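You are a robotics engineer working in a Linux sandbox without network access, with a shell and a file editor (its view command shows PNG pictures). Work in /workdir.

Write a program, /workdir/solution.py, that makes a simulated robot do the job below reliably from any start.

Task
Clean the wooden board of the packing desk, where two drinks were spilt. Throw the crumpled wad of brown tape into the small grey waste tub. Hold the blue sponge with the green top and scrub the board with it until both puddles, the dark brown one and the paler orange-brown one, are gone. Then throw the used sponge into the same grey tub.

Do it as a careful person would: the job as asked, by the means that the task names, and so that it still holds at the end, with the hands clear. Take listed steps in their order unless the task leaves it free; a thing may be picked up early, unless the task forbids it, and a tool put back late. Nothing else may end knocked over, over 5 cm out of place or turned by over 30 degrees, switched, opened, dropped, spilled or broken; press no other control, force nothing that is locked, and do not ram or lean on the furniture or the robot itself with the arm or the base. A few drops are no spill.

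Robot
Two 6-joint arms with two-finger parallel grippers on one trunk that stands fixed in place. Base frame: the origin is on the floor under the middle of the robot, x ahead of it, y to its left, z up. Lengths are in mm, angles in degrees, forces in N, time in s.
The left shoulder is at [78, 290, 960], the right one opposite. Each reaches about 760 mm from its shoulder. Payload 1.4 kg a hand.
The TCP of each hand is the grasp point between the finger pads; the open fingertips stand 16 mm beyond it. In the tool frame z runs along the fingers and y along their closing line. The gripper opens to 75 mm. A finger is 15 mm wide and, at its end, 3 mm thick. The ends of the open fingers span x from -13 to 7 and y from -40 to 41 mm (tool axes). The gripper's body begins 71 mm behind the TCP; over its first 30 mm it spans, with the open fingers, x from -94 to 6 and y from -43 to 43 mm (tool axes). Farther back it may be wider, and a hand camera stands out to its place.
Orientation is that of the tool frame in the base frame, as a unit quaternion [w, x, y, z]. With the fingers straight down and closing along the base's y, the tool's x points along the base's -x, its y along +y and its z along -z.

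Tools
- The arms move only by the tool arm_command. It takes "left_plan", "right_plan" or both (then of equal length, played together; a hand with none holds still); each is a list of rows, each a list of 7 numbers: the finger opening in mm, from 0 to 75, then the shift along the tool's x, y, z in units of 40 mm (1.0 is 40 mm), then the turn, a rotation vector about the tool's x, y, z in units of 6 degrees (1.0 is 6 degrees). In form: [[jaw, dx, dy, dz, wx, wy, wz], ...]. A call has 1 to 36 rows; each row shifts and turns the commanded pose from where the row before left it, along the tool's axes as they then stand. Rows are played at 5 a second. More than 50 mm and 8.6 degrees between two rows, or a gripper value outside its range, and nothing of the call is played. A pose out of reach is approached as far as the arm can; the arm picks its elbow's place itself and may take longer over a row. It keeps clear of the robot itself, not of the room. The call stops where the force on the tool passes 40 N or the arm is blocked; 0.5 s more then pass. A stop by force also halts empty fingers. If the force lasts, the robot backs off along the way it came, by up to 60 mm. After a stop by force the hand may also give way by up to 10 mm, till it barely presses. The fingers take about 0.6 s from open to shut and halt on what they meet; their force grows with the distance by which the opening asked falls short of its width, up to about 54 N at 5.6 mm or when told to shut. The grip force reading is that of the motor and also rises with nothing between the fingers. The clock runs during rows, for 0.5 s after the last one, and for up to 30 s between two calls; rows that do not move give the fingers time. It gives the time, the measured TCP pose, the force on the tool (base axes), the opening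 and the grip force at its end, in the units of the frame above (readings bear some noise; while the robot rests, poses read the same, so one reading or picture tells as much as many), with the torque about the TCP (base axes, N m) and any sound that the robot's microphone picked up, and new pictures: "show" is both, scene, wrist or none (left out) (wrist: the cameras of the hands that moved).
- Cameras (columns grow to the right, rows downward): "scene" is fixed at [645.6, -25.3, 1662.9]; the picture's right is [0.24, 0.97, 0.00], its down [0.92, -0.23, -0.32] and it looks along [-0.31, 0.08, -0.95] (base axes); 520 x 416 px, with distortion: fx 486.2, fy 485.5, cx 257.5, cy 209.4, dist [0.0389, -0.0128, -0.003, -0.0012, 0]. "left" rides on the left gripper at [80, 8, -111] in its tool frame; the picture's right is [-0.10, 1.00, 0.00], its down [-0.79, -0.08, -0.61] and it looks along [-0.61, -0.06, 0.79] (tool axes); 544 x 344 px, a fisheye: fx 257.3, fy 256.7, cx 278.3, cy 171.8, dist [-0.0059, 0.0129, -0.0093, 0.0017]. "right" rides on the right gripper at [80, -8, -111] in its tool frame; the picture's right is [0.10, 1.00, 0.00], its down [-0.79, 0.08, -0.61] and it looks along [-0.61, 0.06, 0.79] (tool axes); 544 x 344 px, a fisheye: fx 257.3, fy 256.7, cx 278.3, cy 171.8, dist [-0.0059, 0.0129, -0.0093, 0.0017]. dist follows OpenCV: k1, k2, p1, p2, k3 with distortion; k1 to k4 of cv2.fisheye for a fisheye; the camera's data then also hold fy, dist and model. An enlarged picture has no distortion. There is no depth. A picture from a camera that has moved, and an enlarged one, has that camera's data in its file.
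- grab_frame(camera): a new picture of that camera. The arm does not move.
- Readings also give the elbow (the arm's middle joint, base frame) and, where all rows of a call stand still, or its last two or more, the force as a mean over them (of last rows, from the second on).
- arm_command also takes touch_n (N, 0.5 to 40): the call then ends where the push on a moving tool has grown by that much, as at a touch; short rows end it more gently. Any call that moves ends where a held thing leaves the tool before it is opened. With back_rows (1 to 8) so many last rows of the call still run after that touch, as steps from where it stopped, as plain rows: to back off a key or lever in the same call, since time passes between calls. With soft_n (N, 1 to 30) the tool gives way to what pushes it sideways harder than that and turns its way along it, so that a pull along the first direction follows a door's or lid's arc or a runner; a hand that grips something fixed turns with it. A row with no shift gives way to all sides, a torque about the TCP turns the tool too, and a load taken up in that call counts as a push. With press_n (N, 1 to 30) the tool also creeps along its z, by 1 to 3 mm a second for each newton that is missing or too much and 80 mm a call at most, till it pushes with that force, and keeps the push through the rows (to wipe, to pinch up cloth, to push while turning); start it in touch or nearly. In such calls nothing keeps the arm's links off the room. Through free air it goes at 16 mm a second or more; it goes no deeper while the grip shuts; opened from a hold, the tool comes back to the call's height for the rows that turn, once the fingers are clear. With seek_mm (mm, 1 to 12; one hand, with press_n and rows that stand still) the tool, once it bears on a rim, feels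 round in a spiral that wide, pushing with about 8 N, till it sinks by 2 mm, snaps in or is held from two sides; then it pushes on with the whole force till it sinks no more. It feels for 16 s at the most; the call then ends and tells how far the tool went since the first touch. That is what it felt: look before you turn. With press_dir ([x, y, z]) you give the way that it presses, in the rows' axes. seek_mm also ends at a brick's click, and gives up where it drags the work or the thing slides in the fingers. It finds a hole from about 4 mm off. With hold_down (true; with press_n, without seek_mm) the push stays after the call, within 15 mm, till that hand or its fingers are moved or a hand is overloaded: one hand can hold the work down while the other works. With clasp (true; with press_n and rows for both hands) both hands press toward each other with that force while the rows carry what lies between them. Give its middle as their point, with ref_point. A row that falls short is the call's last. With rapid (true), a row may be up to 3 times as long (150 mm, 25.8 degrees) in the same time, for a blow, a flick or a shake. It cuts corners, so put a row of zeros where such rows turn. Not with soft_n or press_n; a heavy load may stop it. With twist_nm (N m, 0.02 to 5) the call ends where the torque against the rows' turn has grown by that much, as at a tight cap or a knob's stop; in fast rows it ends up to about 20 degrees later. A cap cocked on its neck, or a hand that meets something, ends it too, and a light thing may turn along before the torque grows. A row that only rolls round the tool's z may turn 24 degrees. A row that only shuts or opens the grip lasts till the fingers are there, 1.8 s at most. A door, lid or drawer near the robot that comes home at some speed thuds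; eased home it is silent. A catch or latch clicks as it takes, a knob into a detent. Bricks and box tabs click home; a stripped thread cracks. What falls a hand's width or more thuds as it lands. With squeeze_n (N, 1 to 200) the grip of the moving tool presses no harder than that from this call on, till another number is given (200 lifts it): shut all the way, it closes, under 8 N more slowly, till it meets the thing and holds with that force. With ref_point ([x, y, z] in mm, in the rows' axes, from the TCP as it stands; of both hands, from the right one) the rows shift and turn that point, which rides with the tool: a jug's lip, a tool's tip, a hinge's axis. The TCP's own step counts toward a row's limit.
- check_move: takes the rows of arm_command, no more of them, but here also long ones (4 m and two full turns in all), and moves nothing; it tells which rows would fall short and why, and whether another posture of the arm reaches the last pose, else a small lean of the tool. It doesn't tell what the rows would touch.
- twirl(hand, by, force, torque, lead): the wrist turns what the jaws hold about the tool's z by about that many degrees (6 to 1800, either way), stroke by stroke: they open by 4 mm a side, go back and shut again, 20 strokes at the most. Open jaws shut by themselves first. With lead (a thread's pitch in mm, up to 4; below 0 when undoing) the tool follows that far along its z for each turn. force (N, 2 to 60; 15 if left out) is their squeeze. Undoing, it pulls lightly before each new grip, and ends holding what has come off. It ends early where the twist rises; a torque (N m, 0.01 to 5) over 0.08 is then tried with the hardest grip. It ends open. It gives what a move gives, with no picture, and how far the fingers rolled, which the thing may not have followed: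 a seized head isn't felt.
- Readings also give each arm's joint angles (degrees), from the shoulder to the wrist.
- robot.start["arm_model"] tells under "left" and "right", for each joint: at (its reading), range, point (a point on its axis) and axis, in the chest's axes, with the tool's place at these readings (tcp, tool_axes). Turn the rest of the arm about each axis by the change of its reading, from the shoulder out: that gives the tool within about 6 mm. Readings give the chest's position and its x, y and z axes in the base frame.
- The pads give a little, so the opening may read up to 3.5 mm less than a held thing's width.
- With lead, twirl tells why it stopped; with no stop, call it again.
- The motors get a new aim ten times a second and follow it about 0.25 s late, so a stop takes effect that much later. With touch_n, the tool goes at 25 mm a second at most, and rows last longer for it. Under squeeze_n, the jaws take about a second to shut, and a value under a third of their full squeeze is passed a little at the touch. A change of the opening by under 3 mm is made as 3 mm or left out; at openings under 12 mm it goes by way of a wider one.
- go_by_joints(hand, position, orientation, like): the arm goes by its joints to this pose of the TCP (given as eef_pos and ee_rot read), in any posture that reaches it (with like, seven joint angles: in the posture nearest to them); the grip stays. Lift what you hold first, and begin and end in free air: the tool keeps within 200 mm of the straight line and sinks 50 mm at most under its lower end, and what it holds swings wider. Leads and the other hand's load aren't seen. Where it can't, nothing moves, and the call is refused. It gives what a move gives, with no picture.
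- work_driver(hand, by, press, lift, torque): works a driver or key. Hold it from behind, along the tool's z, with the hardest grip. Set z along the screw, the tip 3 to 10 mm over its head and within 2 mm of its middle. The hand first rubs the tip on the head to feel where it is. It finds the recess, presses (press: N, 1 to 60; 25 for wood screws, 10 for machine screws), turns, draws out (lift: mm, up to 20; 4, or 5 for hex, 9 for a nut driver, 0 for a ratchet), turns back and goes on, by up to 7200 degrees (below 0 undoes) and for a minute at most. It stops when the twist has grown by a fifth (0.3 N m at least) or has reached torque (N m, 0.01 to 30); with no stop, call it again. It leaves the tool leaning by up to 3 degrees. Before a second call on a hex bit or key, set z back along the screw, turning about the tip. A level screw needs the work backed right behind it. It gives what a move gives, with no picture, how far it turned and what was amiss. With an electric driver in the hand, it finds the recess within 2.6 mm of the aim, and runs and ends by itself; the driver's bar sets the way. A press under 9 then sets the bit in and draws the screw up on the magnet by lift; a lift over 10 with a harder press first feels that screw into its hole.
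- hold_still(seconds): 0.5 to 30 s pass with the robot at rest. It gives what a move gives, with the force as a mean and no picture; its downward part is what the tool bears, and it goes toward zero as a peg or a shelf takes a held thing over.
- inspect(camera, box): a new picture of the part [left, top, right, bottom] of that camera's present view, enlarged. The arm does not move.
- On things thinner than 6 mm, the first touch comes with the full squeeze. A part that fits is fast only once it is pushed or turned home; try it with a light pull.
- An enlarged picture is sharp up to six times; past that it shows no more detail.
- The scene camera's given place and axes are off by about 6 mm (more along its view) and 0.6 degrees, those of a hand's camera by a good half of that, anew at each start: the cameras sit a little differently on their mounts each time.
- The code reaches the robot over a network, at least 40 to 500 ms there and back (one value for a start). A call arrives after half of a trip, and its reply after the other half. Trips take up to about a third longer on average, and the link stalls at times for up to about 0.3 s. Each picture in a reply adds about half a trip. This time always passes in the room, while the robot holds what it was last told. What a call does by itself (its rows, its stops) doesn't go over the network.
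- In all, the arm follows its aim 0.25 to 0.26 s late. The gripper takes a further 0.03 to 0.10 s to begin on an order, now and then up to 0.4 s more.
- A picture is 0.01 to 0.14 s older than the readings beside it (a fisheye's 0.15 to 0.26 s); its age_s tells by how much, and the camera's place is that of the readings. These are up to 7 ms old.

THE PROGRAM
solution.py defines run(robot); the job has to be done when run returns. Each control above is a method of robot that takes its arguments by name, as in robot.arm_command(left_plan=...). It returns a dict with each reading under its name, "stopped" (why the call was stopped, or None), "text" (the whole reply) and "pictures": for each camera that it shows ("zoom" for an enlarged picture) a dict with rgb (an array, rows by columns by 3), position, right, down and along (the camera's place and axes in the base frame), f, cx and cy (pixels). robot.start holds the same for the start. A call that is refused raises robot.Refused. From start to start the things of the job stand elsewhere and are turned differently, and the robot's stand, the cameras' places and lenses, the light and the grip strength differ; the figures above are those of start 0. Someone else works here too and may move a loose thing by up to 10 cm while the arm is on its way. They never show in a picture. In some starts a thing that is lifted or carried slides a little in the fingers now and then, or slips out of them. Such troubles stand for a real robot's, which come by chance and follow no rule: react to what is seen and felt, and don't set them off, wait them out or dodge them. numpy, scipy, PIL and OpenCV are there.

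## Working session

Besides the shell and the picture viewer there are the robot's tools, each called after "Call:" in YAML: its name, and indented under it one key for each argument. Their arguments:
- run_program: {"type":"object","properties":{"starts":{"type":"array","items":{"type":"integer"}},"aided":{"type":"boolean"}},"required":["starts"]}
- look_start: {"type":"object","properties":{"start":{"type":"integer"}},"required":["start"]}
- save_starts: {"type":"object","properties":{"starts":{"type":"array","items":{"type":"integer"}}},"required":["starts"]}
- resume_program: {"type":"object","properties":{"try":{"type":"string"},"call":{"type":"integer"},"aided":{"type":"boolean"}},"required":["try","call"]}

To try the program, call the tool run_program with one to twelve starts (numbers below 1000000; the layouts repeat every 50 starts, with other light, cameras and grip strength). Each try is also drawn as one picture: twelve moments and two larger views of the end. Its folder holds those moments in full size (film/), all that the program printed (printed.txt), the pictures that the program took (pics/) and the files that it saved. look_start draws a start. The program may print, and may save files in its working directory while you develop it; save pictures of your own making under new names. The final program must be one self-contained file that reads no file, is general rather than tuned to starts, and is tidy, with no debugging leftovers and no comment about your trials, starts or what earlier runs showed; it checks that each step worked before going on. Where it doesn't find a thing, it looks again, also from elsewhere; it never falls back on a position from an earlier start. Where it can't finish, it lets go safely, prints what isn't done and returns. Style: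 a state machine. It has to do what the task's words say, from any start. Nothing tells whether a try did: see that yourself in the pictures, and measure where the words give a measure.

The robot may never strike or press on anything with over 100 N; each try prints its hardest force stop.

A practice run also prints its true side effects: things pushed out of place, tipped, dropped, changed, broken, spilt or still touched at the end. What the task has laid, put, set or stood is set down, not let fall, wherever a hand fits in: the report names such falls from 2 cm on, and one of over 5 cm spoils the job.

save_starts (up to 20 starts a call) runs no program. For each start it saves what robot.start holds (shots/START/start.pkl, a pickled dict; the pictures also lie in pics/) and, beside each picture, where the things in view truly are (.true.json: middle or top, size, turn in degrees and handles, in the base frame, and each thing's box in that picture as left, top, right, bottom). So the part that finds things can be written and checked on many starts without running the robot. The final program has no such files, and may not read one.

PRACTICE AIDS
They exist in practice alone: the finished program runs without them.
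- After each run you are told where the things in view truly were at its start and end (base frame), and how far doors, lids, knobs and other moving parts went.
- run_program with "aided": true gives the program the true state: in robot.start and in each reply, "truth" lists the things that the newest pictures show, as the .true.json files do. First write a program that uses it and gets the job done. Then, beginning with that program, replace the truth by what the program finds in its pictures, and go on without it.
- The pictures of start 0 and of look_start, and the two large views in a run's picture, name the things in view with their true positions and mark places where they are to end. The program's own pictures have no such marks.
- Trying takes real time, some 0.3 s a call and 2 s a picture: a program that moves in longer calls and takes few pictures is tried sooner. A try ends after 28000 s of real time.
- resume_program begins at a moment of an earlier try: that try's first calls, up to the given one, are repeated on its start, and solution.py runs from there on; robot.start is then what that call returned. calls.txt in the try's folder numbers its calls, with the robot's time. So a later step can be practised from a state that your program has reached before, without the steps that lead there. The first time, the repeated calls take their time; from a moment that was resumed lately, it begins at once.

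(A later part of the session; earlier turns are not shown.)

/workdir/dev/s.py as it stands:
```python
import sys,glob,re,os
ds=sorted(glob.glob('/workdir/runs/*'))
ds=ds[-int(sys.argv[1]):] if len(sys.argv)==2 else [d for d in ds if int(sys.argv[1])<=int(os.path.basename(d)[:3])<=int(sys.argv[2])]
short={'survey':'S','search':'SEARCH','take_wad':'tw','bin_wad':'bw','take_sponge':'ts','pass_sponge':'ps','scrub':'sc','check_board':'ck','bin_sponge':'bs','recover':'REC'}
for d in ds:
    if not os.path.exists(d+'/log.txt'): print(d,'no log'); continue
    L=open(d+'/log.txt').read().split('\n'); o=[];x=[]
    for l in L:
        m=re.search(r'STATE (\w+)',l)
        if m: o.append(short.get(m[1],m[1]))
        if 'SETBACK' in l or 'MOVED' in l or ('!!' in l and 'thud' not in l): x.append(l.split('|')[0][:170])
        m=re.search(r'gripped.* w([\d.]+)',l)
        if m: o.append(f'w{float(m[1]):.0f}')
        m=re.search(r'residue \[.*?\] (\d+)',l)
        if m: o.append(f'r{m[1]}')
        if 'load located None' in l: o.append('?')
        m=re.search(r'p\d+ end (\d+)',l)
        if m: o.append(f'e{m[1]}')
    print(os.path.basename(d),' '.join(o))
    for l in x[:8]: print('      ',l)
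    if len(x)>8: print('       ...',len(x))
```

Call:
run_program:
  starts: [16,18,19,20,23,27,28,29,30,32,33,34]
  aided: true

```text
start 16: the program ran to its end; ended at 333 s after 138 calls; force stops 0; side effects: none; picture: runs/028_start16/film.png
truly, at the start (base frame, mm): tape wad middle [476.0, 1.0, 760.0], turned 20.0 degrees; desk waste tub middle [587.0, 36.0, 780.0], turned 45.0 degrees; sponge middle [462.0, 161.0, 766.0]; near dust flap of the y-series carton middle [312.0, 419.0, 867.0], turned to 142.0 degrees (shut 0.0, open 150.0); y-series carton tuck flap middle [436.0, 452.0, 957.0], turned to 18.0 degrees (shut 4.0, open 90.0); y-series carton lid middle [437.0, 451.0, 904.0], turned to 100.0 degrees (shut 0.0, open 175.0); lot k pouch middle [493.0, 385.0, 772.0]; lot k pouch middle [492.0, 384.0, 763.0]; lot k pouch middle [490.0, 382.0, 754.0]; protective film middle [597.0, 278.0, 756.0], its own corners [[516.0, 239.0, 756.0], [568.0, 194.0, 756.0], [672.0, 313.0, 756.0], [619.0, 358.0, 756.0]], 100% lying open; filmed phone screen middle [594.0, 276.0, 754.0], turned -41.0 degrees; tuck-top y-series carton middle [396.0, 495.0, 801.0], turned -47.0 degrees; bare phone screen middle [655.0, 210.0, 754.0], turned -48.0 degrees
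truly, at the end (base frame, mm): desk waste tub middle [587.0, 36.0, 780.0], turned 45.0 degrees; sponge middle [589.0, 38.0, 781.0]; lot k pouch middle [493.0, 385.0, 772.0]; lot k pouch middle [492.0, 384.0, 763.0]; lot k pouch middle [490.0, 382.0, 754.0]; protective film middle [597.0, 278.0, 756.0], its own corners [[516.0, 239.0, 756.0], [568.0, 194.0, 756.0], [672.0, 313.0, 756.0], [619.0, 358.0, 756.0]], 100% lying open; filmed phone screen middle [594.0, 276.0, 754.0], turned -41.0 degrees
truly, parts that move: near dust flap of the y-series carton turns from 0 (shut) to 150 (open) degrees: 142 at the start, 142 to 142 on the way, 142 at the end; y-series carton tuck flap turns from 4 (shut) to 90 (open) degrees: 18 at the start, 18 to 18 on the way, 18 at the end; y-series carton lid turns from 0 (shut) to 175 (open) degrees: 100 at the start, 100 to 100 on the way, 100 at the end; far dust flap of the y-series carton turns from 0 (shut) to 150 (open) degrees: 142 at the start, 142 to 142 on the way, 142 at the end; contact bar turns from 0 (shut) to 110 (open) degrees: 110 at the start, 110 to 110 on the way, 110 at the end; tester switch turns from -12 (shut) to 12 (open) degrees: -12 at the start, -12 to -12 on the way, -12 at the end; test key slides from 0 (shut) to 2 (open) mm: -0 at the start, -0 to -0 on the way, -0 at the end
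Done.

start 18: the program ran to its end; ended at 328 s after 172 calls; force stops 18, the hardest at 40 N; side effects: sponge is still touched; picture: runs/028_start18/film.png
truly, at the start (base frame, mm): tape wad middle [401.0, -70.0, 760.0], turned 136.0 degrees; desk waste tub middle [530.0, -27.0, 780.0], turned 32.0 degrees; sponge middle [418.0, 131.0, 766.0]; near dust flap of the y-series carton middle [277.0, 383.0, 867.0], turned to 142.0 degrees (shut 0.0, open 150.0); y-series carton tuck flap middle [400.0, 417.0, 957.0], turned to 18.0 degrees (shut 4.0, open 90.0); y-series carton lid middle [402.0, 416.0, 904.0], turned to 100.0 degrees (shut 0.0, open 175.0); lot k pouch middle [457.0, 350.0, 772.0]; lot k pouch middle [456.0, 349.0, 763.0]; lot k pouch middle [455.0, 347.0, 754.0]; protective film middle [561.0, 243.0, 756.0], its own corners [[481.0, 204.0, 756.0], [533.0, 158.0, 756.0], [636.0, 277.0, 756.0], [584.0, 323.0, 756.0]], 100% lying open; filmed phone screen middle [559.0, 241.0, 754.0], turned -41.0 degrees; bare phone screen middle [620.0, 175.0, 754.0], turned -48.0 degrees
truly, at the end (base frame, mm): tape wad middle [505.0, -3.0, 762.0], turned 31.0 degrees; desk waste tub middle [521.0, -21.0, 780.0], turned 27.0 degrees; sponge middle [525.0, -22.0, 781.0]; y-series carton tuck flap middle [400.0, 417.0, 957.0], turned to 18.0 degrees (shut 4.0, open 90.0); near dust flap of the y-series carton middle [277.0, 383.0, 867.0], turned to 142.0 degrees (shut 0.0, open 150.0); y-series carton lid middle [402.0, 416.0, 904.0], turned to 100.0 degrees (shut 0.0, open 175.0); lot h pouch middle [699.0, 109.0, 756.0]; bare phone screen middle [620.0, 175.0, 754.0], turned -48.0 degrees; silicone work mat middle [633.0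, 181.0, 751.0], turned -44.0 degrees; tuck-top y-series carton middle [360.0, 460.0, 801.0], turned -47.0 degrees; far dust flap of the y-series carton middle [442.0, 538.0, 867.0], turned to 142.0 degrees (shut 0.0, open 150.0); filmed phone screen middle [559.0, 241.0, 754.0], turned -41.0 degrees; protective film middle [561.0, 243.0, 756.0], its own corners [[481.0, 204.0, 756.0], [533.0, 158.0, 756.0], [636.0, 277.0, 756.0], [584.0, 323.0, 756.0]], 100% lying open; lot k pouch middle [457.0, 350.0, 772.0]; lot k pouch middle [456.0, 349.0, 763.0]; ink pad middle [212.0, 523.0, 756.0], turned -45.0 degrees
truly, parts that move: near dust flap of the y-series carton turns from 0 (shut) to 150 (open) degrees: 142 at the start, 142 to 142 on the way, 142 at the end; y-series carton tuck flap turns from 4 (shut) to 90 (open) degrees: 18 at the start, 18 to 18 on the way, 18 at the end; y-series carton lid turns from 0 (shut) to 175 (open) degrees: 100 at the start, 100 to 100 on the way, 100 at the end; far dust flap of the y-series carton turns from 0 (shut) to 150 (open) degrees: 142 at the start, 142 to 142 on the way, 142 at the end; contact bar turns from 0 (shut) to 110 (open) degrees: 110 at the start, 110 to 110 on the way, 110 at the end
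6 (right hand): the force on the tool passed its limit at 40 N (the readings are from after the stop); the commanded pose is now the measured one
recover: the right arm stopped: stopped in row 4 (right hand): the force on the tool passed its limit at 40 N (the readings are from after the stop); the commanded pose is now the measured one
recover: the right arm stopped: stopped in row 5 (right hand): the force on the tool passed its limit at 40 N (the readings are from after the stop); the commanded pose is now the measured one
recover: the right arm stopped: stopped in row 8 (right hand): the force on the tool passed its limit at 40 N (the readings are from after the stop); the commanded pose is now the measured one
recover: the right arm stopped: stopped in row 4 (right hand): the force on the tool passed its limit at 40 N (the readings are from after the stop); the commanded pose is now the measured one
recover: the right arm stopped: stopped in row 6 (right hand): the force on the tool passed its limit at 40 N (the readings are from after the stop); the commanded pose is now the measured one
recover: the right arm stopped: stopped in row 5 (right hand): the force on the tool passed its limit at 40 N (the readings are from after the stop); the commanded pose is now the measured one
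recover: the right arm stopped: stopped in row 6 (right hand): the force on the tool passed its limit at 40 N (the readings are from after the stop); the commanded pose is now the measured one
recover: the right arm stopped: stopped in row 6 (right hand): the force on the tool passed its limit at 40 N (the readings are from after the stop); the commanded pose is now the measured one
recover: the right arm stopped: stopped in row 5 (right hand): the force on the tool passed its limit at 40 N (the readings are from after the stop); the commanded pose is now the measured one
recover: the right arm stopped: stopped in row 3 (right hand): the force on the tool passed its limit at 40 N (the readings are from after the stop); the commanded pose is now the measured one
recover: the right arm stopped: stopped in row 8 (right hand): the force on the tool passed its limit at 40 N (the readings are from after the stop); the commanded pose is now the measured one
finish: the right arm stopped: stopped in row 3 (right hand): the force on the tool passed its limit at 40 N (the readings are from after the stop); the commanded pose is now the measured one
Not done: the sponge is not in the tub

start 19: the program ran to its end; ended at 218 s after 115 calls; force stops 0; side effects: none; picture: runs/028_start19/film.png
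truly, at the start (base frame, mm): tape wad middle [549.0, -145.0, 760.0], turned 61.0 degrees; desk waste tub middle [648.0, -12.0, 780.0], turned -130.0 degrees; sponge middle [440.0, 181.0, 766.0]; near dust flap of the y-series carton middle [348.0, 383.0, 867.0], turned to 142.0 degrees (shut 0.0, open 150.0); y-series carton tuck flap middle [471.0, 417.0, 957.0], turned to 18.0 degrees (shut 4.0, open 90.0); y-series carton lid middle [472.0, 416.0, 904.0], turned to 100.0 degrees (shut 0.0, open 175.0)
truly, at the end (base frame, mm): tape wad middle [697.0, -10.0, 765.0], turned -46.0 degrees; desk waste tub middle [649.0, -11.0, 780.0], turned -130.0 degrees; sponge middle [645.0, -9.0, 778.0]; near dust flap of the y-series carton middle [348.0, 383.0, 867.0], turned to 142.0 degrees (shut 0.0, open 150.0); y-series carton tuck flap middle [471.0, 417.0, 957.0], turned to 18.0 degrees (shut 4.0, open 90.0); y-series carton lid middle [472.0, 416.0, 904.0], turned to 100.0 degrees (shut 0.0, open 175.0); tuck-top y-series carton middle [431.0, 460.0, 801.0], turned -47.0 degrees; ink pad middle [283.0, 523.0, 756.0], turned -45.0 degrees; far dust flap of the y-series carton middle [513.0, 538.0, 867.0], turned to 142.0 degrees (shut 0.0, open 150.0); rubber stamp middle [346.0, 587.0, 789.0], turned -45.0 degrees; lot k pouch middle [528.0, 350.0, 772.0]; lot k pouch middle [527.0, 349.0, 763.0]; lot k pouch middle [526.0, 347.0, 754.0]; batch card middle [431.0, 672.0, 750.0], turned -45.0 degrees
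truly, parts that move: near dust flap of the y-series carton turns from 0 (shut) to 150 (open) degrees: 142 at the start, 142 to 142 on the way, 142 at the end; y-series carton tuck flap turns from 4 (shut) to 90 (open) degrees: 18 at the start, 18 to 18 on the way, 18 at the end; y-series carton lid turns from 0 (shut) to 175 (open) degrees: 100 at the start, 100 to 100 on the way, 100 at the end; far dust flap of the y-series carton turns from 0 (shut) to 150 (open) degrees: 142 at the start, 142 to 142 on the way, 142 at the end; tester switch turns from -12 (shut) to 12 (open) degrees: -12 at the start, -12 to -12 on the way, -12 at the end
Done.

start 20: the program ran to its end; ended at 309 s after 139 calls; force stops 0; side effects: none; picture: runs/028_start20/film.png
truly, at the start (base frame, mm): tape wad middle [544.0, -109.0, 760.0], turned 15.0 degrees; desk waste tub middle [622.0, 0.0, 780.0], turned 45.0 degrees; sponge middle [463.0, 136.0, 766.0]; near dust flap of the y-series carton middle [348.0, 383.0, 867.0], turned to 142.0 degrees (shut 0.0, open 150.0); y-series carton tuck flap middle [471.0, 417.0, 957.0], turned to 18.0 degrees (shut 4.0, open 90.0); y-series carton lid middle [473.0, 415.0, 904.0], turned to 100.0 degrees (shut 0.0, open 175.0); lot k pouch middle [528.0, 350.0, 772.0]; lot k pouch middle [527.0, 349.0, 763.0]
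truly, at the end (base frame, mm): tape wad middle [670.0, -5.0, 765.0], turned -59.0 degrees; desk waste tub middle [623.0, 0.0, 780.0], turned 45.0 degrees; sponge middle [620.0, -9.0, 776.0]; near dust flap of the y-series carton middle [348.0, 383.0, 867.0], turned to 142.0 degrees (shut 0.0, open 150.0); y-series carton tuck flap middle [471.0, 417.0, 957.0], turned to 18.0 degrees (shut 4.0, open 90.0); y-series carton lid middle [473.0, 415.0, 904.0], turned to 100.0 degrees (shut 0.0, open 175.0); tuck-top y-series carton middle [431.0, 460.0, 801.0], turned -47.0 degrees; ink pad middle [283.0, 523.0, 756.0], turned -45.0 degrees; far dust flap of the y-series carton middle [513.0, 537.0, 867.0], turned to 142.0 degrees (shut 0.0, open 150.0); rubber stamp middle [346.0, 587.0, 789.0], turned -45.0 degrees; lot k pouch middle [528.0, 350.0, 772.0]; lot k pouch middle [527.0, 349.0, 763.0]; lot k pouch middle [526.0, 347.0, 754.0]; batch card middle [431.0, 672.0, 750.0], turned -45.0 degrees
truly, parts that move: near dust flap of the y-series carton turns from 0 (shut) to 150 (open) degrees: 142 at the start, 142 to 142 on the way, 142 at the end; y-series carton tuck flap turns from 4 (shut) to 90 (open) degrees: 18 at the start, 18 to 18 on the way, 18 at the end; y-series carton lid turns from 0 (shut) to 175 (open) degrees: 100 at the start, 100 to 100 on the way, 100 at the end; far dust flap of the y-series carton turns from 0 (shut) to 150 (open) degrees: 142 at the start, 142 to 142 on the way, 142 at the end; contact bar turns from 0 (shut) to 110 (open) degrees: 110 at the start, 110 to 110 on the way, 110 at the end; tester switch turns from -12 (shut) to 12 (open) degrees: -12 at the start, -12 to -12 on the way, -12 at the end; test key slides from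 0 (shut) to 2 (open) mm: -0 at the start, -0 to -0 on the way, -0 at the end
Done.

start 23: the program ran to its end; ended at 264 s after 114 calls; force stops 0; side effects: none; picture: runs/028_start23/film.png
truly, at the start (base frame, mm): tape wad middle [482.0, -171.0, 760.0], turned 146.0 degrees; desk waste tub middle [555.0, -9.0, 780.0], turned 122.0 degrees; sponge middle [363.0, 190.0, 766.0]; near dust flap of the y-series carton middle [277.0, 383.0, 867.0], turned to 142.0 degrees (shut 0.0, open 150.0); y-series carton tuck flap middle [400.0, 417.0, 957.0], turned to 18.0 degrees (shut 4.0, open 90.0); y-series carton lid middle [402.0, 416.0, 904.0], turned to 100.0 degrees (shut 0.0, open 175.0); lot k pouch middle [457.0, 350.0, 772.0]; lot k pouch middle [456.0, 349.0, 763.0]; lot k pouch middle [455.0, 347.0, 754.0]; protective film middle [561.0, 243.0, 756.0], its own corners [[481.0, 204.0, 756.0], [533.0, 158.0, 756.0], [636.0, 277.0, 756.0], [584.0, 323.0, 756.0]], 100% lying open; filmed phone screen middle [559.0, 241.0, 754.0], turned -41.0 degrees
truly, at the end (base frame, mm): tape wad middle [577.0, 5.0, 764.0], turned -160.0 degrees; desk waste tub middle [555.0, -9.0, 780.0], turned 122.0 degrees; sponge middle [551.0, -10.0, 780.0]; y-series carton tuck flap middle [400.0, 417.0, 957.0], turned to 18.0 degrees (shut 4.0, open 90.0); y-series carton lid middle [402.0, 416.0, 904.0], turned to 100.0 degrees (shut 0.0, open 175.0); near dust flap of the y-series carton middle [277.0, 383.0, 867.0], turned to 142.0 degrees (shut 0.0, open 150.0); far dust flap of the y-series carton middle [442.0, 538.0, 867.0], turned to 142.0 degrees (shut 0.0, open 150.0); tuck-top y-series carton middle [360.0, 460.0, 801.0], turned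 -47.0 degrees; lot k pouch middle [457.0, 350.0, 772.0]; lot k pouch middle [456.0, 349.0, 763.0]; ink pad middle [212.0, 523.0, 756.0], turned -45.0 degrees; rubber stamp middle [276.0, 587.0, 789.0], turned -45.0 degrees; lot k pouch middle [455.0, 347.0, 754.0]; batch card middle [360.0, 672.0, 750.0], turned -45.0 degrees; protective film middle [561.0, 243.0, 756.0], its own corners [[481.0, 204.0, 756.0], [533.0, 158.0, 756.0], [636.0, 277.0, 756.0], [584.0, 323.0, 756.0]], 100% lying open; filmed phone screen middle [559.0, 241.0, 754.0], turned -41.0 degrees
truly, parts that move: near dust flap of the y-series carton turns from 0 (shut) to 150 (open) degrees: 142 at the start, 142 to 142 on the way, 142 at the end; y-series carton tuck flap turns from 4 (shut) to 90 (open) degrees: 18 at the start, 18 to 18 on the way, 18 at the end; y-series carton lid turns from 0 (shut) to 175 (open) degrees: 100 at the start, 100 to 100 on the way, 100 at the end; far dust flap of the y-series carton turns from 0 (shut) to 150 (open) degrees: 142 at the start, 142 to 142 on the way, 142 at the end; contact bar turns from 0 (shut) to 110 (open) degrees: 110 at the start, 110 to 110 on the way, 110 at the end; tester switch turns from -12 (shut) to 12 (open) degrees: -12 at the start, -12 to -12 on the way, -12 at the end
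Done.

start 27: the program ran to its end; ended at 262 s after 138 calls; force stops 0; side effects: none; picture: runs/028_start27/film.png
truly, at the start (base frame, mm): tape wad middle [490.0, -87.0, 760.0], turned 144.0 degrees; desk waste tub middle [587.0, 36.0, 780.0], turned 45.0 degrees; sponge middle [485.0, 146.0, 766.0]; near dust flap of the y-series carton middle [312.0, 419.0, 867.0], turned to 142.0 degrees (shut 0.0, open 150.0); y-series carton tuck flap middle [436.0, 452.0, 957.0], turned to 18.0 degrees (shut 4.0, open 90.0); y-series carton lid middle [437.0, 451.0, 904.0], turned to 100.0 degrees (shut 0.0, open 175.0); lot k pouch middle [493.0, 385.0, 772.0]; lot k pouch middle [492.0, 384.0, 763.0]; lot k pouch middle [490.0, 382.0, 754.0]; protective film middle [597.0, 278.0, 756.0], its own corners [[516.0, 239.0, 756.0], [568.0, 194.0, 756.0], [672.0, 313.0, 756.0], [619.0, 358.0, 756.0]], 100% lying open; filmed phone screen middle [594.0, 276.0, 754.0], turned -41.0 degrees
truly, at the end (base frame, mm): desk waste tub middle [587.0, 36.0, 780.0], turned 45.0 degrees; sponge middle [584.0, 30.0, 781.0]; near dust flap of the y-series carton middle [312.0, 419.0, 867.0], turned to 142.0 degrees (shut 0.0, open 150.0); y-series carton tuck flap middle [436.0, 452.0, 957.0], turned to 18.0 degrees (shut 4.0, open 90.0); y-series carton lid middle [437.0, 451.0, 904.0], turned to 100.0 degrees (shut 0.0, open 175.0); tuck-top y-series carton middle [396.0, 495.0, 801.0], turned -47.0 degrees; far dust flap of the y-series carton middle [478.0, 573.0, 867.0], turned to 142.0 degrees (shut 0.0, open 150.0); lot k pouch middle [493.0, 385.0, 772.0]; ink pad middle [247.0, 559.0, 756.0], turned -45.0 degrees; lot k pouch middle [492.0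, 384.0, 763.0]; lot k pouch middle [490.0, 382.0, 754.0]; protective film middle [597.0, 278.0, 756.0], its own corners [[516.0, 239.0, 756.0], [568.0, 194.0, 756.0], [672.0, 313.0, 756.0], [619.0, 358.0, 756.0]], 100% lying open; filmed phone screen middle [594.0, 276.0, 754.0], turned -41.0 degrees; batch card middle [396.0, 707.0, 750.0], turned -45.0 degrees
truly, parts that move: near dust flap of the y-series carton turns from 0 (shut) to 150 (open) degrees: 142 at the start, 142 to 142 on the way, 142 at the end; y-series carton tuck flap turns from 4 (shut) to 90 (open) degrees: 18 at the start, 18 to 18 on the way, 18 at the end; y-series carton lid turns from 0 (shut) to 175 (open) degrees: 100 at the start, 100 to 100 on the way, 100 at the end; far dust flap of the y-series carton turns from 0 (shut) to 150 (open) degrees: 142 at the start, 142 to 142 on the way, 142 at the end; contact bar turns from 0 (shut) to 110 (open) degrees: 110 at the start, 110 to 110 on the way, 110 at the end; tester switch turns from -12 (shut) to 12 (open) degrees: -12 at the start, -12 to -12 on the way, -12 at the end; test key slides from 0 (shut) to 2 (open) mm: -0 at the start, -0 to -0 on the way, -0 at the end
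Done.

start 28: the program ran to its end; ended at 242 s after 108 calls; force stops 0; side effects: none; picture: runs/028_start28/film.png
truly, at the start (base frame, mm): tape wad middle [529.0, -103.0, 760.0], turned -132.0 degrees; desk waste tub middle [596.0, 24.0, 780.0], turned 143.0 degrees; sponge middle [469.0, 160.0, 766.0]; near dust flap of the y-series carton middle [312.0, 419.0, 867.0], turned to 142.0 degrees (shut 0.0, open 150.0); y-series carton tuck flap middle [436.0, 452.0, 957.0], turned to 18.0 degrees (shut 4.0, open 90.0); y-series carton lid middle [437.0, 451.0, 904.0], turned to 100.0 degrees (shut 0.0, open 175.0); lot k pouch middle [493.0, 385.0, 772.0]; lot k pouch middle [492.0, 384.0, 763.0]; lot k pouch middle [490.0, 382.0, 754.0]; protective film middle [597.0, 278.0, 756.0], its own corners [[516.0, 239.0, 756.0], [568.0, 194.0, 756.0], [672.0, 313.0, 756.0], [619.0, 358.0, 756.0]], 100% lying open; filmed phone screen middle [594.0, 276.0, 754.0], turned -41.0 degrees; bare phone screen middle [655.0, 210.0, 754.0], turned -48.0 degrees; tuck-top y-series carton middle [396.0, 495.0, 801.0], turned -47.0 degrees; silicone work mat middle [668.0, 216.0, 751.0], turned -44.0 degrees
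truly, at the end (base frame, mm): tape wad middle [605.0, -12.0, 765.0], turned -110.0 degrees; desk waste tub middle [596.0, 23.0, 780.0], turned 143.0 degrees; sponge middle [596.0, 30.0, 780.0]; near dust flap of the y-series carton middle [312.0, 419.0, 867.0], turned to 142.0 degrees (shut 0.0, open 150.0); y-series carton tuck flap middle [436.0, 452.0, 957.0], turned to 18.0 degrees (shut 4.0, open 90.0); y-series carton lid middle [437.0, 451.0, 904.0], turned to 100.0 degrees (shut 0.0, open 175.0); tuck-top y-series carton middle [396.0, 495.0, 801.0], turned -47.0 degrees; far dust flap of the y-series carton middle [478.0, 573.0, 867.0], turned to 142.0 degrees (shut 0.0, open 150.0); lot k pouch middle [493.0, 385.0, 772.0]; ink pad middle [247.0, 559.0, 756.0], turned -45.0 degrees; lot k pouch middle [492.0, 384.0, 763.0]; lot k pouch middle [490.0, 382.0, 754.0]; rubber stamp middle [311.0, 622.0, 789.0], turned -45.0 degrees; protective film middle [597.0, 278.0, 756.0], its own corners [[516.0, 239.0, 756.0], [568.0, 194.0, 756.0], [672.0, 313.0, 756.0], [619.0, 358.0, 756.0]], 100% lying open; filmed phone screen middle [594.0, 276.0, 754.0], turned -41.0 degrees; batch card middle [396.0, 707.0, 750.0], turned -45.0 degrees
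truly, parts that move: near dust flap of the y-series carton turns from 0 (shut) to 150 (open) degrees: 142 at the start, 142 to 142 on the way, 142 at the end; y-series carton tuck flap turns from 4 (shut) to 90 (open) degrees: 18 at the start, 18 to 18 on the way, 18 at the end; y-series carton lid turns from 0 (shut) to 175 (open) degrees: 100 at the start, 100 to 100 on the way, 100 at the end; far dust flap of the y-series carton turns from 0 (shut) to 150 (open) degrees: 142 at the start, 142 to 142 on the way, 142 at the end; contact bar turns from 0 (shut) to 110 (open) degrees: 110 at the start, 110 to 110 on the way, 110 at the end; tester switch turns from -12 (shut) to 12 (open) degrees: -12 at the start, -12 to -12 on the way, -12 at the end
Done.

start 29: the program ran to its end; ended at 262 s after 145 calls; force stops 0; side effects: none; picture: runs/028_start29/film.png
truly, at the start (base frame, mm): tape wad middle [489.0, -40.0, 760.0], turned -31.0 degrees; desk waste tub middle [622.0, 54.0, 780.0], turned -28.0 degrees; sponge middle [445.0, 256.0, 766.0]; near dust flap of the y-series carton middle [348.0, 454.0, 867.0], turned to 142.0 degrees (shut 0.0, open 150.0); y-series carton tuck flap middle [471.0, 487.0, 957.0], turned to 18.0 degrees (shut 4.0, open 90.0); y-series carton lid middle [473.0, 486.0, 904.0], turned to 100.0 degrees (shut 0.0, open 175.0); lot k pouch middle [528.0, 420.0, 772.0]; lot k pouch middle [527.0, 420.0, 763.0]; lot k pouch middle [526.0, 417.0, 754.0]; protective film middle [632.0, 313.0, 756.0], its own corners [[552.0, 274.0, 756.0], [604.0, 229.0, 756.0], [707.0, 348.0, 756.0], [655.0, 393.0, 756.0]], 100% lying open; filmed phone screen middle [629.0, 311.0, 754.0], turned -41.0 degrees
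truly, at the end (base frame, mm): tape wad middle [615.0, 73.0, 765.0], turned -180.0 degrees; desk waste tub middle [622.0, 54.0, 780.0], turned -28.0 degrees; sponge middle [622.0, 47.0, 782.0]; near dust flap of the y-series carton middle [348.0, 454.0, 867.0], turned to 142.0 degrees (shut 0.0, open 150.0); y-series carton lid middle [473.0, 486.0, 904.0], turned to 100.0 degrees (shut 0.0, open 175.0); tuck-top y-series carton middle [431.0, 530.0, 801.0], turned -47.0 degrees; ink pad middle [283.0, 594.0, 756.0], turned -45.0 degrees; lot k pouch middle [528.0, 420.0, 772.0]; lot k pouch middle [527.0, 420.0, 763.0]; lot k pouch middle [526.0, 417.0, 754.0]; protective film middle [632.0, 313.0, 756.0], its own corners [[552.0, 274.0, 756.0], [604.0, 229.0, 756.0], [707.0, 348.0, 756.0], [655.0, 393.0, 756.0]], 100% lying open; filmed phone screen middle [629.0, 311.0, 754.0], turned -41.0 degrees
truly, parts that move: near dust flap of the y-series carton turns from 0 (shut) to 150 (open) degrees: 142 at the start, 142 to 142 on the way, 142 at the end; y-series carton tuck flap turns from 4 (shut) to 90 (open) degrees: 18 at the start, 18 to 18 on the way, 18 at the end; y-series carton lid turns from 0 (shut) to 175 (open) degrees: 100 at the start, 100 to 100 on the way, 100 at the end; far dust flap of the y-series carton turns from 0 (shut) to 150 (open) degrees: 142 at the start, 142 to 142 on the way, 142 at the end; contact bar turns from 0 (shut) to 110 (open) degrees: 110 at the start, 110 to 110 on the way, 110 at the end; tester switch turns from -12 (shut) to 12 (open) degrees: -12 at the start, -12 to -12 on the way, -12 at the end
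Done.

start 30: the program ran to its end; ended at 286 s after 145 calls; force stops 0; side effects: none; picture: runs/028_start30/film.png
truly, at the start (base frame, mm): tape wad middle [467.0, -98.0, 760.0], turned -50.0 degrees; desk waste tub middle [593.0, -32.0, 780.0], turned 48.0 degrees; sponge middle [380.0, 151.0, 766.0]; near dust flap of the y-series carton middle [312.0, 348.0, 867.0], turned to 142.0 degrees (shut 0.0, open 150.0); y-series carton tuck flap middle [436.0, 381.0, 957.0], turned to 18.0 degrees (shut 4.0, open 90.0); y-series carton lid middle [437.0, 380.0, 904.0], turned to 100.0 degrees (shut 0.0, open 175.0); lot k pouch middle [493.0, 314.0, 772.0]; lot k pouch middle [492.0, 314.0, 763.0]; lot k pouch middle [490.0, 312.0, 754.0]; tuck-top y-series carton middle [396.0, 424.0, 801.0], turned -47.0 degrees; protective film middle [597.0, 207.0, 756.0], its own corners [[516.0, 168.0, 756.0], [568.0, 123.0, 756.0], [672.0, 242.0, 756.0], [619.0, 287.0, 756.0]], 100% lying open; filmed phone screen middle [594.0, 205.0, 754.0], turned -41.0 degrees; far dust flap of the y-series carton middle [478.0, 502.0, 867.0], turned to 142.0 degrees (shut 0.0, open 150.0); bare phone screen middle [655.0, 140.0, 754.0], turned -48.0 degrees; ink pad middle [247.0, 488.0, 756.0], turned -45.0 degrees; silicone work mat middle [668.0, 145.0, 751.0], turned -44.0 degrees
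truly, at the end (base frame, mm): tape wad middle [633.0, -21.0, 765.0], turned -29.0 degrees; desk waste tub middle [593.0, -32.0, 780.0], turned 48.0 degrees; sponge middle [589.0, -38.0, 778.0]; y-series carton tuck flap middle [436.0, 381.0, 957.0], turned to 18.0 degrees (shut 4.0, open 90.0); near dust flap of the y-series carton middle [312.0, 348.0, 867.0], turned to 142.0 degrees (shut 0.0, open 150.0); y-series carton lid middle [437.0, 380.0, 904.0], turned to 100.0 degrees (shut 0.0, open 175.0); tuck-top y-series carton middle [396.0, 424.0, 801.0], turned -47.0 degrees; ink pad middle [247.0, 488.0, 756.0], turned -45.0 degrees; lot k pouch middle [493.0, 314.0, 772.0]; lot k pouch middle [492.0, 314.0, 763.0]; lot k pouch middle [490.0, 312.0, 754.0]; protective film middle [597.0, 207.0, 756.0], its own corners [[516.0, 168.0, 756.0], [568.0, 123.0, 756.0], [672.0, 242.0, 756.0], [619.0, 287.0, 756.0]], 100% lying open; filmed phone screen middle [594.0, 205.0, 754.0], turned -41.0 degrees
truly, parts that move: near dust flap of the y-series carton turns from 0 (shut) to 150 (open) degrees: 142 at the start, 142 to 142 on the way, 142 at the end; y-series carton tuck flap turns from 4 (shut) to 90 (open) degrees: 18 at the start, 18 to 18 on the way, 18 at the end; y-series carton lid turns from 0 (shut) to 175 (open) degrees: 100 at the start, 100 to 100 on the way, 100 at the end; far dust flap of the y-series carton turns from 0 (shut) to 150 (open) degrees: 142 at the start, 142 to 142 on the way, 142 at the end; contact bar turns from 0 (shut) to 110 (open) degrees: 110 at the start, 110 to 110 on the way, 110 at the end; tester switch turns from -12 (shut) to 12 (open) degrees: -12 at the start, -12 to -12 on the way, -12 at the end
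Done.

start 32: the program ran to its end; ended at 391 s after 178 calls; force stops 0; side effects: none; picture: runs/028_start32/film.png
truly, at the start (base frame, mm): tape wad middle [467.0, 14.0, 760.0], turned -120.0 degrees; desk waste tub middle [614.0, 50.0, 780.0], turned 142.0 degrees; sponge middle [539.0, 174.0, 766.0]; near dust flap of the y-series carton middle [348.0, 454.0, 867.0], turned to 142.0 degrees (shut 0.0, open 150.0); y-series carton tuck flap middle [471.0, 488.0, 957.0], turned to 18.0 degrees (shut 4.0, open 90.0); y-series carton lid middle [472.0, 486.0, 904.0], turned to 100.0 degrees (shut 0.0, open 175.0)
truly, at the end (base frame, mm): tape wad middle [581.0, 38.0, 765.0], turned -138.0 degrees; desk waste tub middle [614.0, 50.0, 780.0], turned 142.0 degrees; sponge middle [622.0, 59.0, 781.0]; near dust flap of the y-series carton middle [348.0, 454.0, 867.0], turned to 142.0 degrees (shut 0.0, open 150.0); y-series carton lid middle [472.0, 486.0, 904.0], turned to 100.0 degrees (shut 0.0, open 175.0); tuck-top y-series carton middle [431.0, 531.0, 801.0], turned -47.0 degrees; lot k pouch middle [528.0, 420.0, 772.0]; lot k pouch middle [527.0, 420.0, 763.0]; lot k pouch middle [525.0, 418.0, 754.0]; protective film middle [632.0, 314.0, 756.0], its own corners [[551.0, 275.0, 756.0], [604.0, 229.0, 756.0], [707.0, 348.0, 756.0], [655.0, 394.0, 756.0]], 100% lying open; filmed phone screen middle [629.0, 311.0, 754.0], turned -41.0 degrees
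truly, parts that move: near dust flap of the y-series carton turns from 0 (shut) to 150 (open) degrees: 142 at the start, 142 to 142 on the way, 142 at the end; y-series carton tuck flap turns from 4 (shut) to 90 (open) degrees: 18 at the start, 18 to 18 on the way, 18 at the end; y-series carton lid turns from 0 (shut) to 175 (open) degrees: 100 at the start, 100 to 100 on the way, 100 at the end; far dust flap of the y-series carton turns from 0 (shut) to 150 (open) degrees: 142 at the start, 142 to 142 on the way, 142 at the end; contact bar turns from 0 (shut) to 110 (open) degrees: 110 at the start, 110 to 110 on the way, 110 at the end; tester switch turns from -12 (shut) to 12 (open) degrees: -12 at the start, -12 to -12 on the way, -12 at the end
Done.

start 33: the program ran to its end; ended at 290 s after 133 calls; force stops 0; side effects: none; picture: runs/028_start33/film.png
truly, at the start (base frame, mm): tape wad middle [436.0, -98.0, 760.0], turned -164.0 degrees; desk waste tub middle [544.0, 8.0, 780.0], turned 150.0 degrees; sponge middle [381.0, 162.0, 766.0]; near dust flap of the y-series carton middle [277.0, 383.0, 867.0], turned to 142.0 degrees (shut 0.0, open 150.0); y-series carton tuck flap middle [400.0, 417.0, 957.0], turned to 18.0 degrees (shut 4.0, open 90.0); y-series carton lid middle [402.0, 416.0, 904.0], turned to 100.0 degrees (shut 0.0, open 175.0); lot k pouch middle [457.0, 350.0, 772.0]; lot k pouch middle [456.0, 349.0, 763.0]; lot k pouch middle [455.0, 347.0, 754.0]; protective film middle [561.0, 243.0, 756.0], its own corners [[481.0, 204.0, 756.0], [533.0, 158.0, 756.0], [636.0, 277.0, 756.0], [584.0, 323.0, 756.0]], 100% lying open; filmed phone screen middle [559.0, 241.0, 754.0], turned -41.0 degrees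; tuck-top y-series carton middle [360.0, 460.0, 801.0], turned -47.0 degrees
truly, at the end (base frame, mm): desk waste tub middle [543.0, 8.0, 780.0], turned 150.0 degrees; sponge middle [530.0, 9.0, 783.0]; y-series carton tuck flap middle [400.0, 417.0, 957.0], turned to 18.0 degrees (shut 4.0, open 90.0); y-series carton lid middle [402.0, 416.0, 904.0], turned to 100.0 degrees (shut 0.0, open 175.0); near dust flap of the y-series carton middle [277.0, 383.0, 867.0], turned to 142.0 degrees (shut 0.0, open 150.0); tuck-top y-series carton middle [360.0, 460.0, 801.0], turned -47.0 degrees; lot k pouch middle [457.0, 350.0, 772.0]; ink pad middle [212.0, 523.0, 756.0], turned -45.0 degrees; lot k pouch middle [456.0, 349.0, 763.0]; lot k pouch middle [455.0, 347.0, 754.0]; protective film middle [561.0, 243.0, 756.0], its own corners [[481.0, 204.0, 756.0], [533.0, 158.0, 756.0], [636.0, 277.0, 756.0], [584.0, 323.0, 756.0]], 100% lying open; filmed phone screen middle [559.0, 241.0, 754.0], turned -41.0 degrees
truly, parts that move: near dust flap of the y-series carton turns from 0 (shut) to 150 (open) degrees: 142 at the start, 142 to 142 on the way, 142 at the end; y-series carton tuck flap turns from 4 (shut) to 90 (open) degrees: 18 at the start, 18 to 18 on the way, 18 at the end; y-series carton lid turns from 0 (shut) to 175 (open) degrees: 100 at the start, 100 to 100 on the way, 100 at the end; far dust flap of the y-series carton turns from 0 (shut) to 150 (open) degrees: 142 at the start, 142 to 142 on the way, 142 at the end; tester switch turns from -12 (shut) to 12 (open) degrees: -12 at the start, -12 to -12 on the way, -12 at the end
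Done.

start 34: the program ran to its end; ended at 234 s after 119 calls; force stops 0; side effects: none; picture: runs/028_start34/film.png
truly, at the start (base frame, mm): tape wad middle [540.0, -159.0, 760.0], turned 45.0 degrees; desk waste tub middle [587.0, -35.0, 780.0], turned 45.0 degrees; sponge middle [473.0, 87.0, 766.0]; near dust flap of the y-series carton middle [312.0, 348.0, 867.0], turned to 142.0 degrees (shut 0.0, open 150.0); y-series carton tuck flap middle [436.0, 381.0, 957.0], turned to 18.0 degrees (shut 4.0, open 90.0); y-series carton lid middle [437.0, 380.0, 904.0], turned to 100.0 degrees (shut 0.0, open 175.0); lot k pouch middle [493.0, 314.0, 772.0]; lot k pouch middle [492.0, 314.0, 763.0]; lot k pouch middle [490.0, 312.0, 754.0]; tuck-top y-series carton middle [396.0, 424.0, 801.0], turned -47.0 degrees; protective film middle [597.0, 207.0, 756.0], its own corners [[516.0, 168.0, 756.0], [568.0, 123.0, 756.0], [672.0, 242.0, 756.0], [619.0, 287.0, 756.0]], 100% lying open; filmed phone screen middle [594.0, 205.0, 754.0], turned -41.0 degrees
truly, at the end (base frame, mm): desk waste tub middle [593.0, -32.0, 780.0], turned 50.0 degrees; sponge middle [592.0, -41.0, 781.0]; y-series carton tuck flap middle [436.0, 381.0, 957.0], turned to 18.0 degrees (shut 4.0, open 90.0); near dust flap of the y-series carton middle [312.0, 348.0, 867.0], turned to 142.0 degrees (shut 0.0, open 150.0); y-series carton lid middle [437.0, 380.0, 904.0], turned to 100.0 degrees (shut 0.0, open 175.0); tuck-top y-series carton middle [396.0, 424.0, 801.0], turned -47.0 degrees; far dust flap of the y-series carton middle [478.0, 502.0, 867.0], turned to 142.0 degrees (shut 0.0, open 150.0); ink pad middle [247.0, 488.0, 756.0], turned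 -45.0 degrees; rubber stamp middle [311.0, 552.0, 789.0], turned -45.0 degrees; lot k pouch middle [493.0, 314.0, 772.0]; lot k pouch middle [492.0, 314.0, 763.0]; lot k pouch middle [490.0, 312.0, 754.0]; batch card middle [396.0, 637.0, 750.0], turned -45.0 degrees; protective film middle [597.0, 207.0, 756.0], its own corners [[516.0, 168.0, 756.0], [568.0, 123.0, 756.0], [672.0, 242.0, 756.0], [619.0, 287.0, 756.0]], 100% lying open; filmed phone screen middle [594.0, 205.0, 754.0], turned -41.0 degrees
truly, parts that move: near dust flap of the y-series carton turns from 0 (shut) to 150 (open) degrees: 142 at the start, 142 to 142 on the way, 142 at the end; y-series carton tuck flap turns from 4 (shut) to 90 (open) degrees: 18 at the start, 18 to 18 on the way, 18 at the end; y-series carton lid turns from 0 (shut) to 175 (open) degrees: 100 at the start, 100 to 100 on the way, 100 at the end; far dust flap of the y-series carton turns from 0 (shut) to 150 (open) degrees: 142 at the start, 142 to 142 on the way, 142 at the end; tester switch turns from -12 (shut) to 12 (open) degrees: -12 at the start, -12 to -12 on the way, -12 at the end; contact bar turns from 0 (shut) to 110 (open) degrees: 110 at the start, 110 to 110 on the way, 110 at the end
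Done.
```

```bash
cd /workdir && python3 dev/s.py 12 | cut -c1-200; awk '/STATE check_board/{p=1} p' runs/028_start18/log.txt | cut -c1-250 | head -32; head -c 900 runs/028_start18/printed.txt
```

```text
028_start16 S tw w25 bw S ts ps w34 S ts w34 sc sc ck r0 r0 bs S e0 e0
028_start18 S tw w25 bw S ts w33 sc sc ck r0 r598 sc ck r0 r0 bs bs REC REC REC REC REC REC REC REC REC REC REC REC REC REC REC REC e0 e9999
       #122 t265 p29 TUB MOVED 
         !! 135 stopped in row 1 (right hand): the force on the tool passed its limit at 40 N (the readings are from after the stop); the commanded pose is now the measured one
       #135 t283 p34 SETBACK the right arm stopped: stopped in row 1 (right hand): the force on the tool passed its limit at 40 N (the readings are from after the stop); the com
         !! 137 right hand out of reach, approached as far as the arm can: row 4 (row 4: the arm can't take that pose from this posture; short by 6.0 mm and 0.0 degrees)
         !! 138 stopped in row 1 (right hand): the force on the tool passed its limit at 40 N (the readings are from after the stop); the commanded pose is now the measured one
       #138 t286 p34 SETBACK the right arm stopped: stopped in row 1 (right hand): the force on the tool passed its limit at 40 N (the readings are from after the stop); the com
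         !! 140 stopped in row 4 (right hand): the force on the tool passed its limit at 40 N (the readings are from after the stop); the commanded pose is now the measured one
         !! 140 right hand out of reach, approached as far as the arm can: row 4 (row 4: the arm can't take that pose from this posture; short by 6.0 mm and 0.0 degrees)
       ... 45
028_start19 S tw w25 bw S ts w33 sc sc ck r0 r0 bs S e0 e0
028_start20 S tw w25 bw S ts ps w34 S ts w30 sc sc ck r0 r0 bs S e0 e0
028_start23 S tw w25 bw S ts w31 sc sc ck r0 r0 bs S e0 e0
028_start27 S tw w25 bw S ts ps w34 S ts w32 sc sc ck r0 r0 bs S e0 e0
028_start28 S tw w25 bw S ts w33 sc sc ck r0 r0 bs S e0 e0
028_start29 S tw w25 bw S ts ps w34 S ts w32 sc sc ck r0 r0 bs S e0 e0
028_start30 S tw w26 bw S ts ps w34 S ts w33 sc sc ck r0 r0 bs S e0 e0
028_start32 S tw w25 bw S ts ps w34 S ts w33 sc sc ck r0 r79 sc ck r0 r0 bs S e0 e0
         !! 130 right hand out of reach, approached as far as the arm can: row 4 (row 4: the arm can't take that pose from this posture; short by 5.0 mm and 0.0 degrees)
028_start33 S SEARCH tw w25 bw S ts ps w33 S ts w33 sc sc ck r0 r0 bs S e0 e0
028_start34 S tw w25 bw S ts w35 sc sc ck r0 r0 bs bs S e0 e0
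       #100 t205 p24 TUB MOVED 
#90 t183 p21 STATE check_board 
#93 t188 p22 residue [352.7   4. ] 0  |r [ 575.4 -182.9  872.5] [12.3 45.6  0.2] w30.4 F[6.3 1.6 0.4] T:sponge[ 587. -183.  847.]
#96 t193 p23 residue [ 576.6 -184. ] 598 [ 581.8 -151. ] |r [408.  132.5 880.6] [50.9 46.8  0.1] w30.4 F[-6.5 -7.6  0.1] T:sponge[422. 131. 854.]
#96 t193 p23 STATE scrub 
#100 t199 p25 load located [-0.  -0.9] [-11.7  24.8  10.6] |r [ 559.3 -131.   828.3] [-13.5  41.7  -0.3] w30.4 F[2.4 1.9 2.4] T:sponge[ 571. -139.  806.]
   td [ 562.9 -130.8  791.9] 14.80 8.50 [2.1 1.  3.6]
   td [ 566.4 -130.   789.6] 21.60 8.50 [0.5 0.2 6.2]
#103 t203 p25 down [ 581.8 -151. ] Pose([ 573.8 -137.9  789.4] [-14.   46.4  -0.6]) 12 [73.9 47.3] |r [ 566.4 -130.   789.6] [-13.9  43.2   0.7] w30.4 F[0.5 0.2 6.2] T:sponge[ 578. -138.  769.]
#106 t215 p26 rubbed 17.50 |r [ 576.2 -139.9  785.5] [-15.5  45.1   0.3] w30.4 F[6.4 1.1 1.9] T:sponge[ 590. -152.  767.]
#108 t226 p26 rubbed 19.40 |r [ 578.7 -126.2  787.4] [-14.5  45.5   2.3] w30.4 F[6.2 2.3 1.3] T:sponge[ 593. -134.  768.]
#110 t237 p26 rubbed 18.20 |r [ 577.7 -139.2  786.2] [-15.4  44.9   0.4] w30.4 F[9.3 0.8 0. ] T:sponge[ 592. -152.  767.]
#112 t248 p26 rubbed 19.20 |r [ 578.9 -126.9  787.2] [-14.5  45.5   2.3] w30.4 F[4.6 2.8 1.7] T:sponge[ 593. -135.  768.]
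#113 t250 p26 STATE check_board 
#116 t253 p27 residue [352.7   4. ] 0  |r [ 575.9 -184.   869.4] [12.2 45.1  0.3] w30.4 F[ 4.7  1.3 -0.6] T:sponge[ 587. -184.  844.]
#119 t258 p28 residue [ 576.6 -184. ] 0  |r [407.8 132.3 880.3] [50.7 46.7  0.4] w30.4 F[-1.3 -2.3 -0.7] T:sponge[423. 130. 854.]
#119 t258 p28 STATE bin_sponge 
#119 t258 p28 drop Pose([511.7 -14.7 867. ] [-52.9  46.4  12. ]) |r [407.8 132.3 880.3] [50.7 46.7  0.4] w30.4 F[-1.3 -2.3 -0.7] T:sponge[423. 130. 854.]
#122 t265 p29 TUB MOVED |r [511.9 -12.9 870.4] [-52.7  45.9  12.7] w30.4 F[-5.  -4.1  0.5] T:wad[518. -13. 761.] T:sponge[526. -30. 852.] T:tub[520. -21. 780.]
#125 t271 p30 STATE bin_sponge 
#125 t271 p30 drop Pose([507.3  -9.7 867.1] [118.3  46.4 -12. ]) |r [408.1 131.8 878.8] [51.  46.3  0.2] w30.4 F[-4.5 -5.8 -0.7] T:sponge[423. 130. 852.]
#129 t275 p32 load located [ 17.5 -15.8] [-11.7  23.9  10.6] |r [508.8  -9.  871.6] [118.3  46.  -12.5] w30.4 F[-6.  -1.2  0.9] T:wad[518. -13. 761.] T:sponge[505.  -3. 852.] T:tub[520. -21. 780.]
#132 t277 p34 load located [ 3.5 -0.9] [ 5.8  8.1 10.6] |r [525.5 -25.7 862.4] [118.4  45.8 -12.3] w30.4 F[-12.9  -2.4  -0.8] T:wad[518. -13. 761.] T:sponge[520. -20. 843.] T:tub[520. -21. 780.]
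#132 t277 p34 release Pose([528.3 -26.4 867.1] [118.3  46.4 -12. ]) |r [525.5 -25.7 862.4] [118.4  45.8 -12.3] w30.4 F[-12.9  -2.4  -0.8] T:wad[518. -13. 761.] T:sponge[520. -20. 843.] T:tub[520. -21. 780.]
  !! 135 stopped in row 1 (right hand): the force on the tool passed its limit at 40 N (the readings are from after the stop); the commanded pose is now the measured one
#135 t283 p34 SETBACK the right arm stopped: stopped in row 1 (right hand): the force on the tool passed its limit at 40 N (the readings are from after the stop); the commanded pose is now the measured one |r [559.3 -12.7 887.3] [118.6  45.3 -20.1] w
#135 t283 p34 STATE recover 
  !! 137 right hand out of reach, approached as far as the arm can: row 4 (row 4: the arm can't take that pose from this posture; short by 6.0 mm and 0.0 degrees)
  !! 138 stopped in row 1 (right hand): the force on the tool passed its limit at 40 N (the readings are from after the stop); the commanded pose is now the measured one
#138 t286 p34 SETBACK the right arm stopped: stopped in row 1 (right hand): the force on the tool passed its limit at 40 N (the readings are from after the stop); the commanded pose is now the measured one |r [559.1 -12.8 889.9] [118.5  45.4 -20.2] w
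#138 t286 p34 STATE recover 
  !! 140 stopped in row 4 (right hand): the force on the tool passed its limit at 40 N (the readings are from after the stop); the commanded pose is now the measured one
  !! 140 right hand out of reach, approached as far as the arm can: row 4 (row 4: the arm can't take that pose from this posture; short by 6.0 mm and 0.0 degrees)
bin_sponge: the right arm stopped: stopped in row 1 (right hand): the force on the tool passed its limit at 40 N (the readings are from after the stop); the commanded pose is now the measured one
recover: the right arm stopped: stopped in row 1 (right hand): the force on the tool passed its limit at 40 N (the readings are from after the stop); the commanded pose is now the measured one
recover: the right arm stopped: stopped in row 4 (right hand): the force on the tool passed its limit at 40 N (the readings are from after the stop); the commanded pose is now the measured one
recover: the right arm stopped: stopped in row 1 (right hand): the force on the tool passed its limit at 40 N (the readings are from after the stop); the commanded pose is now the measured one
recover: the right arm stopped: stopped in row 5 (right hand): the force on the tool passed its limit at 40 N (the readings a
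```

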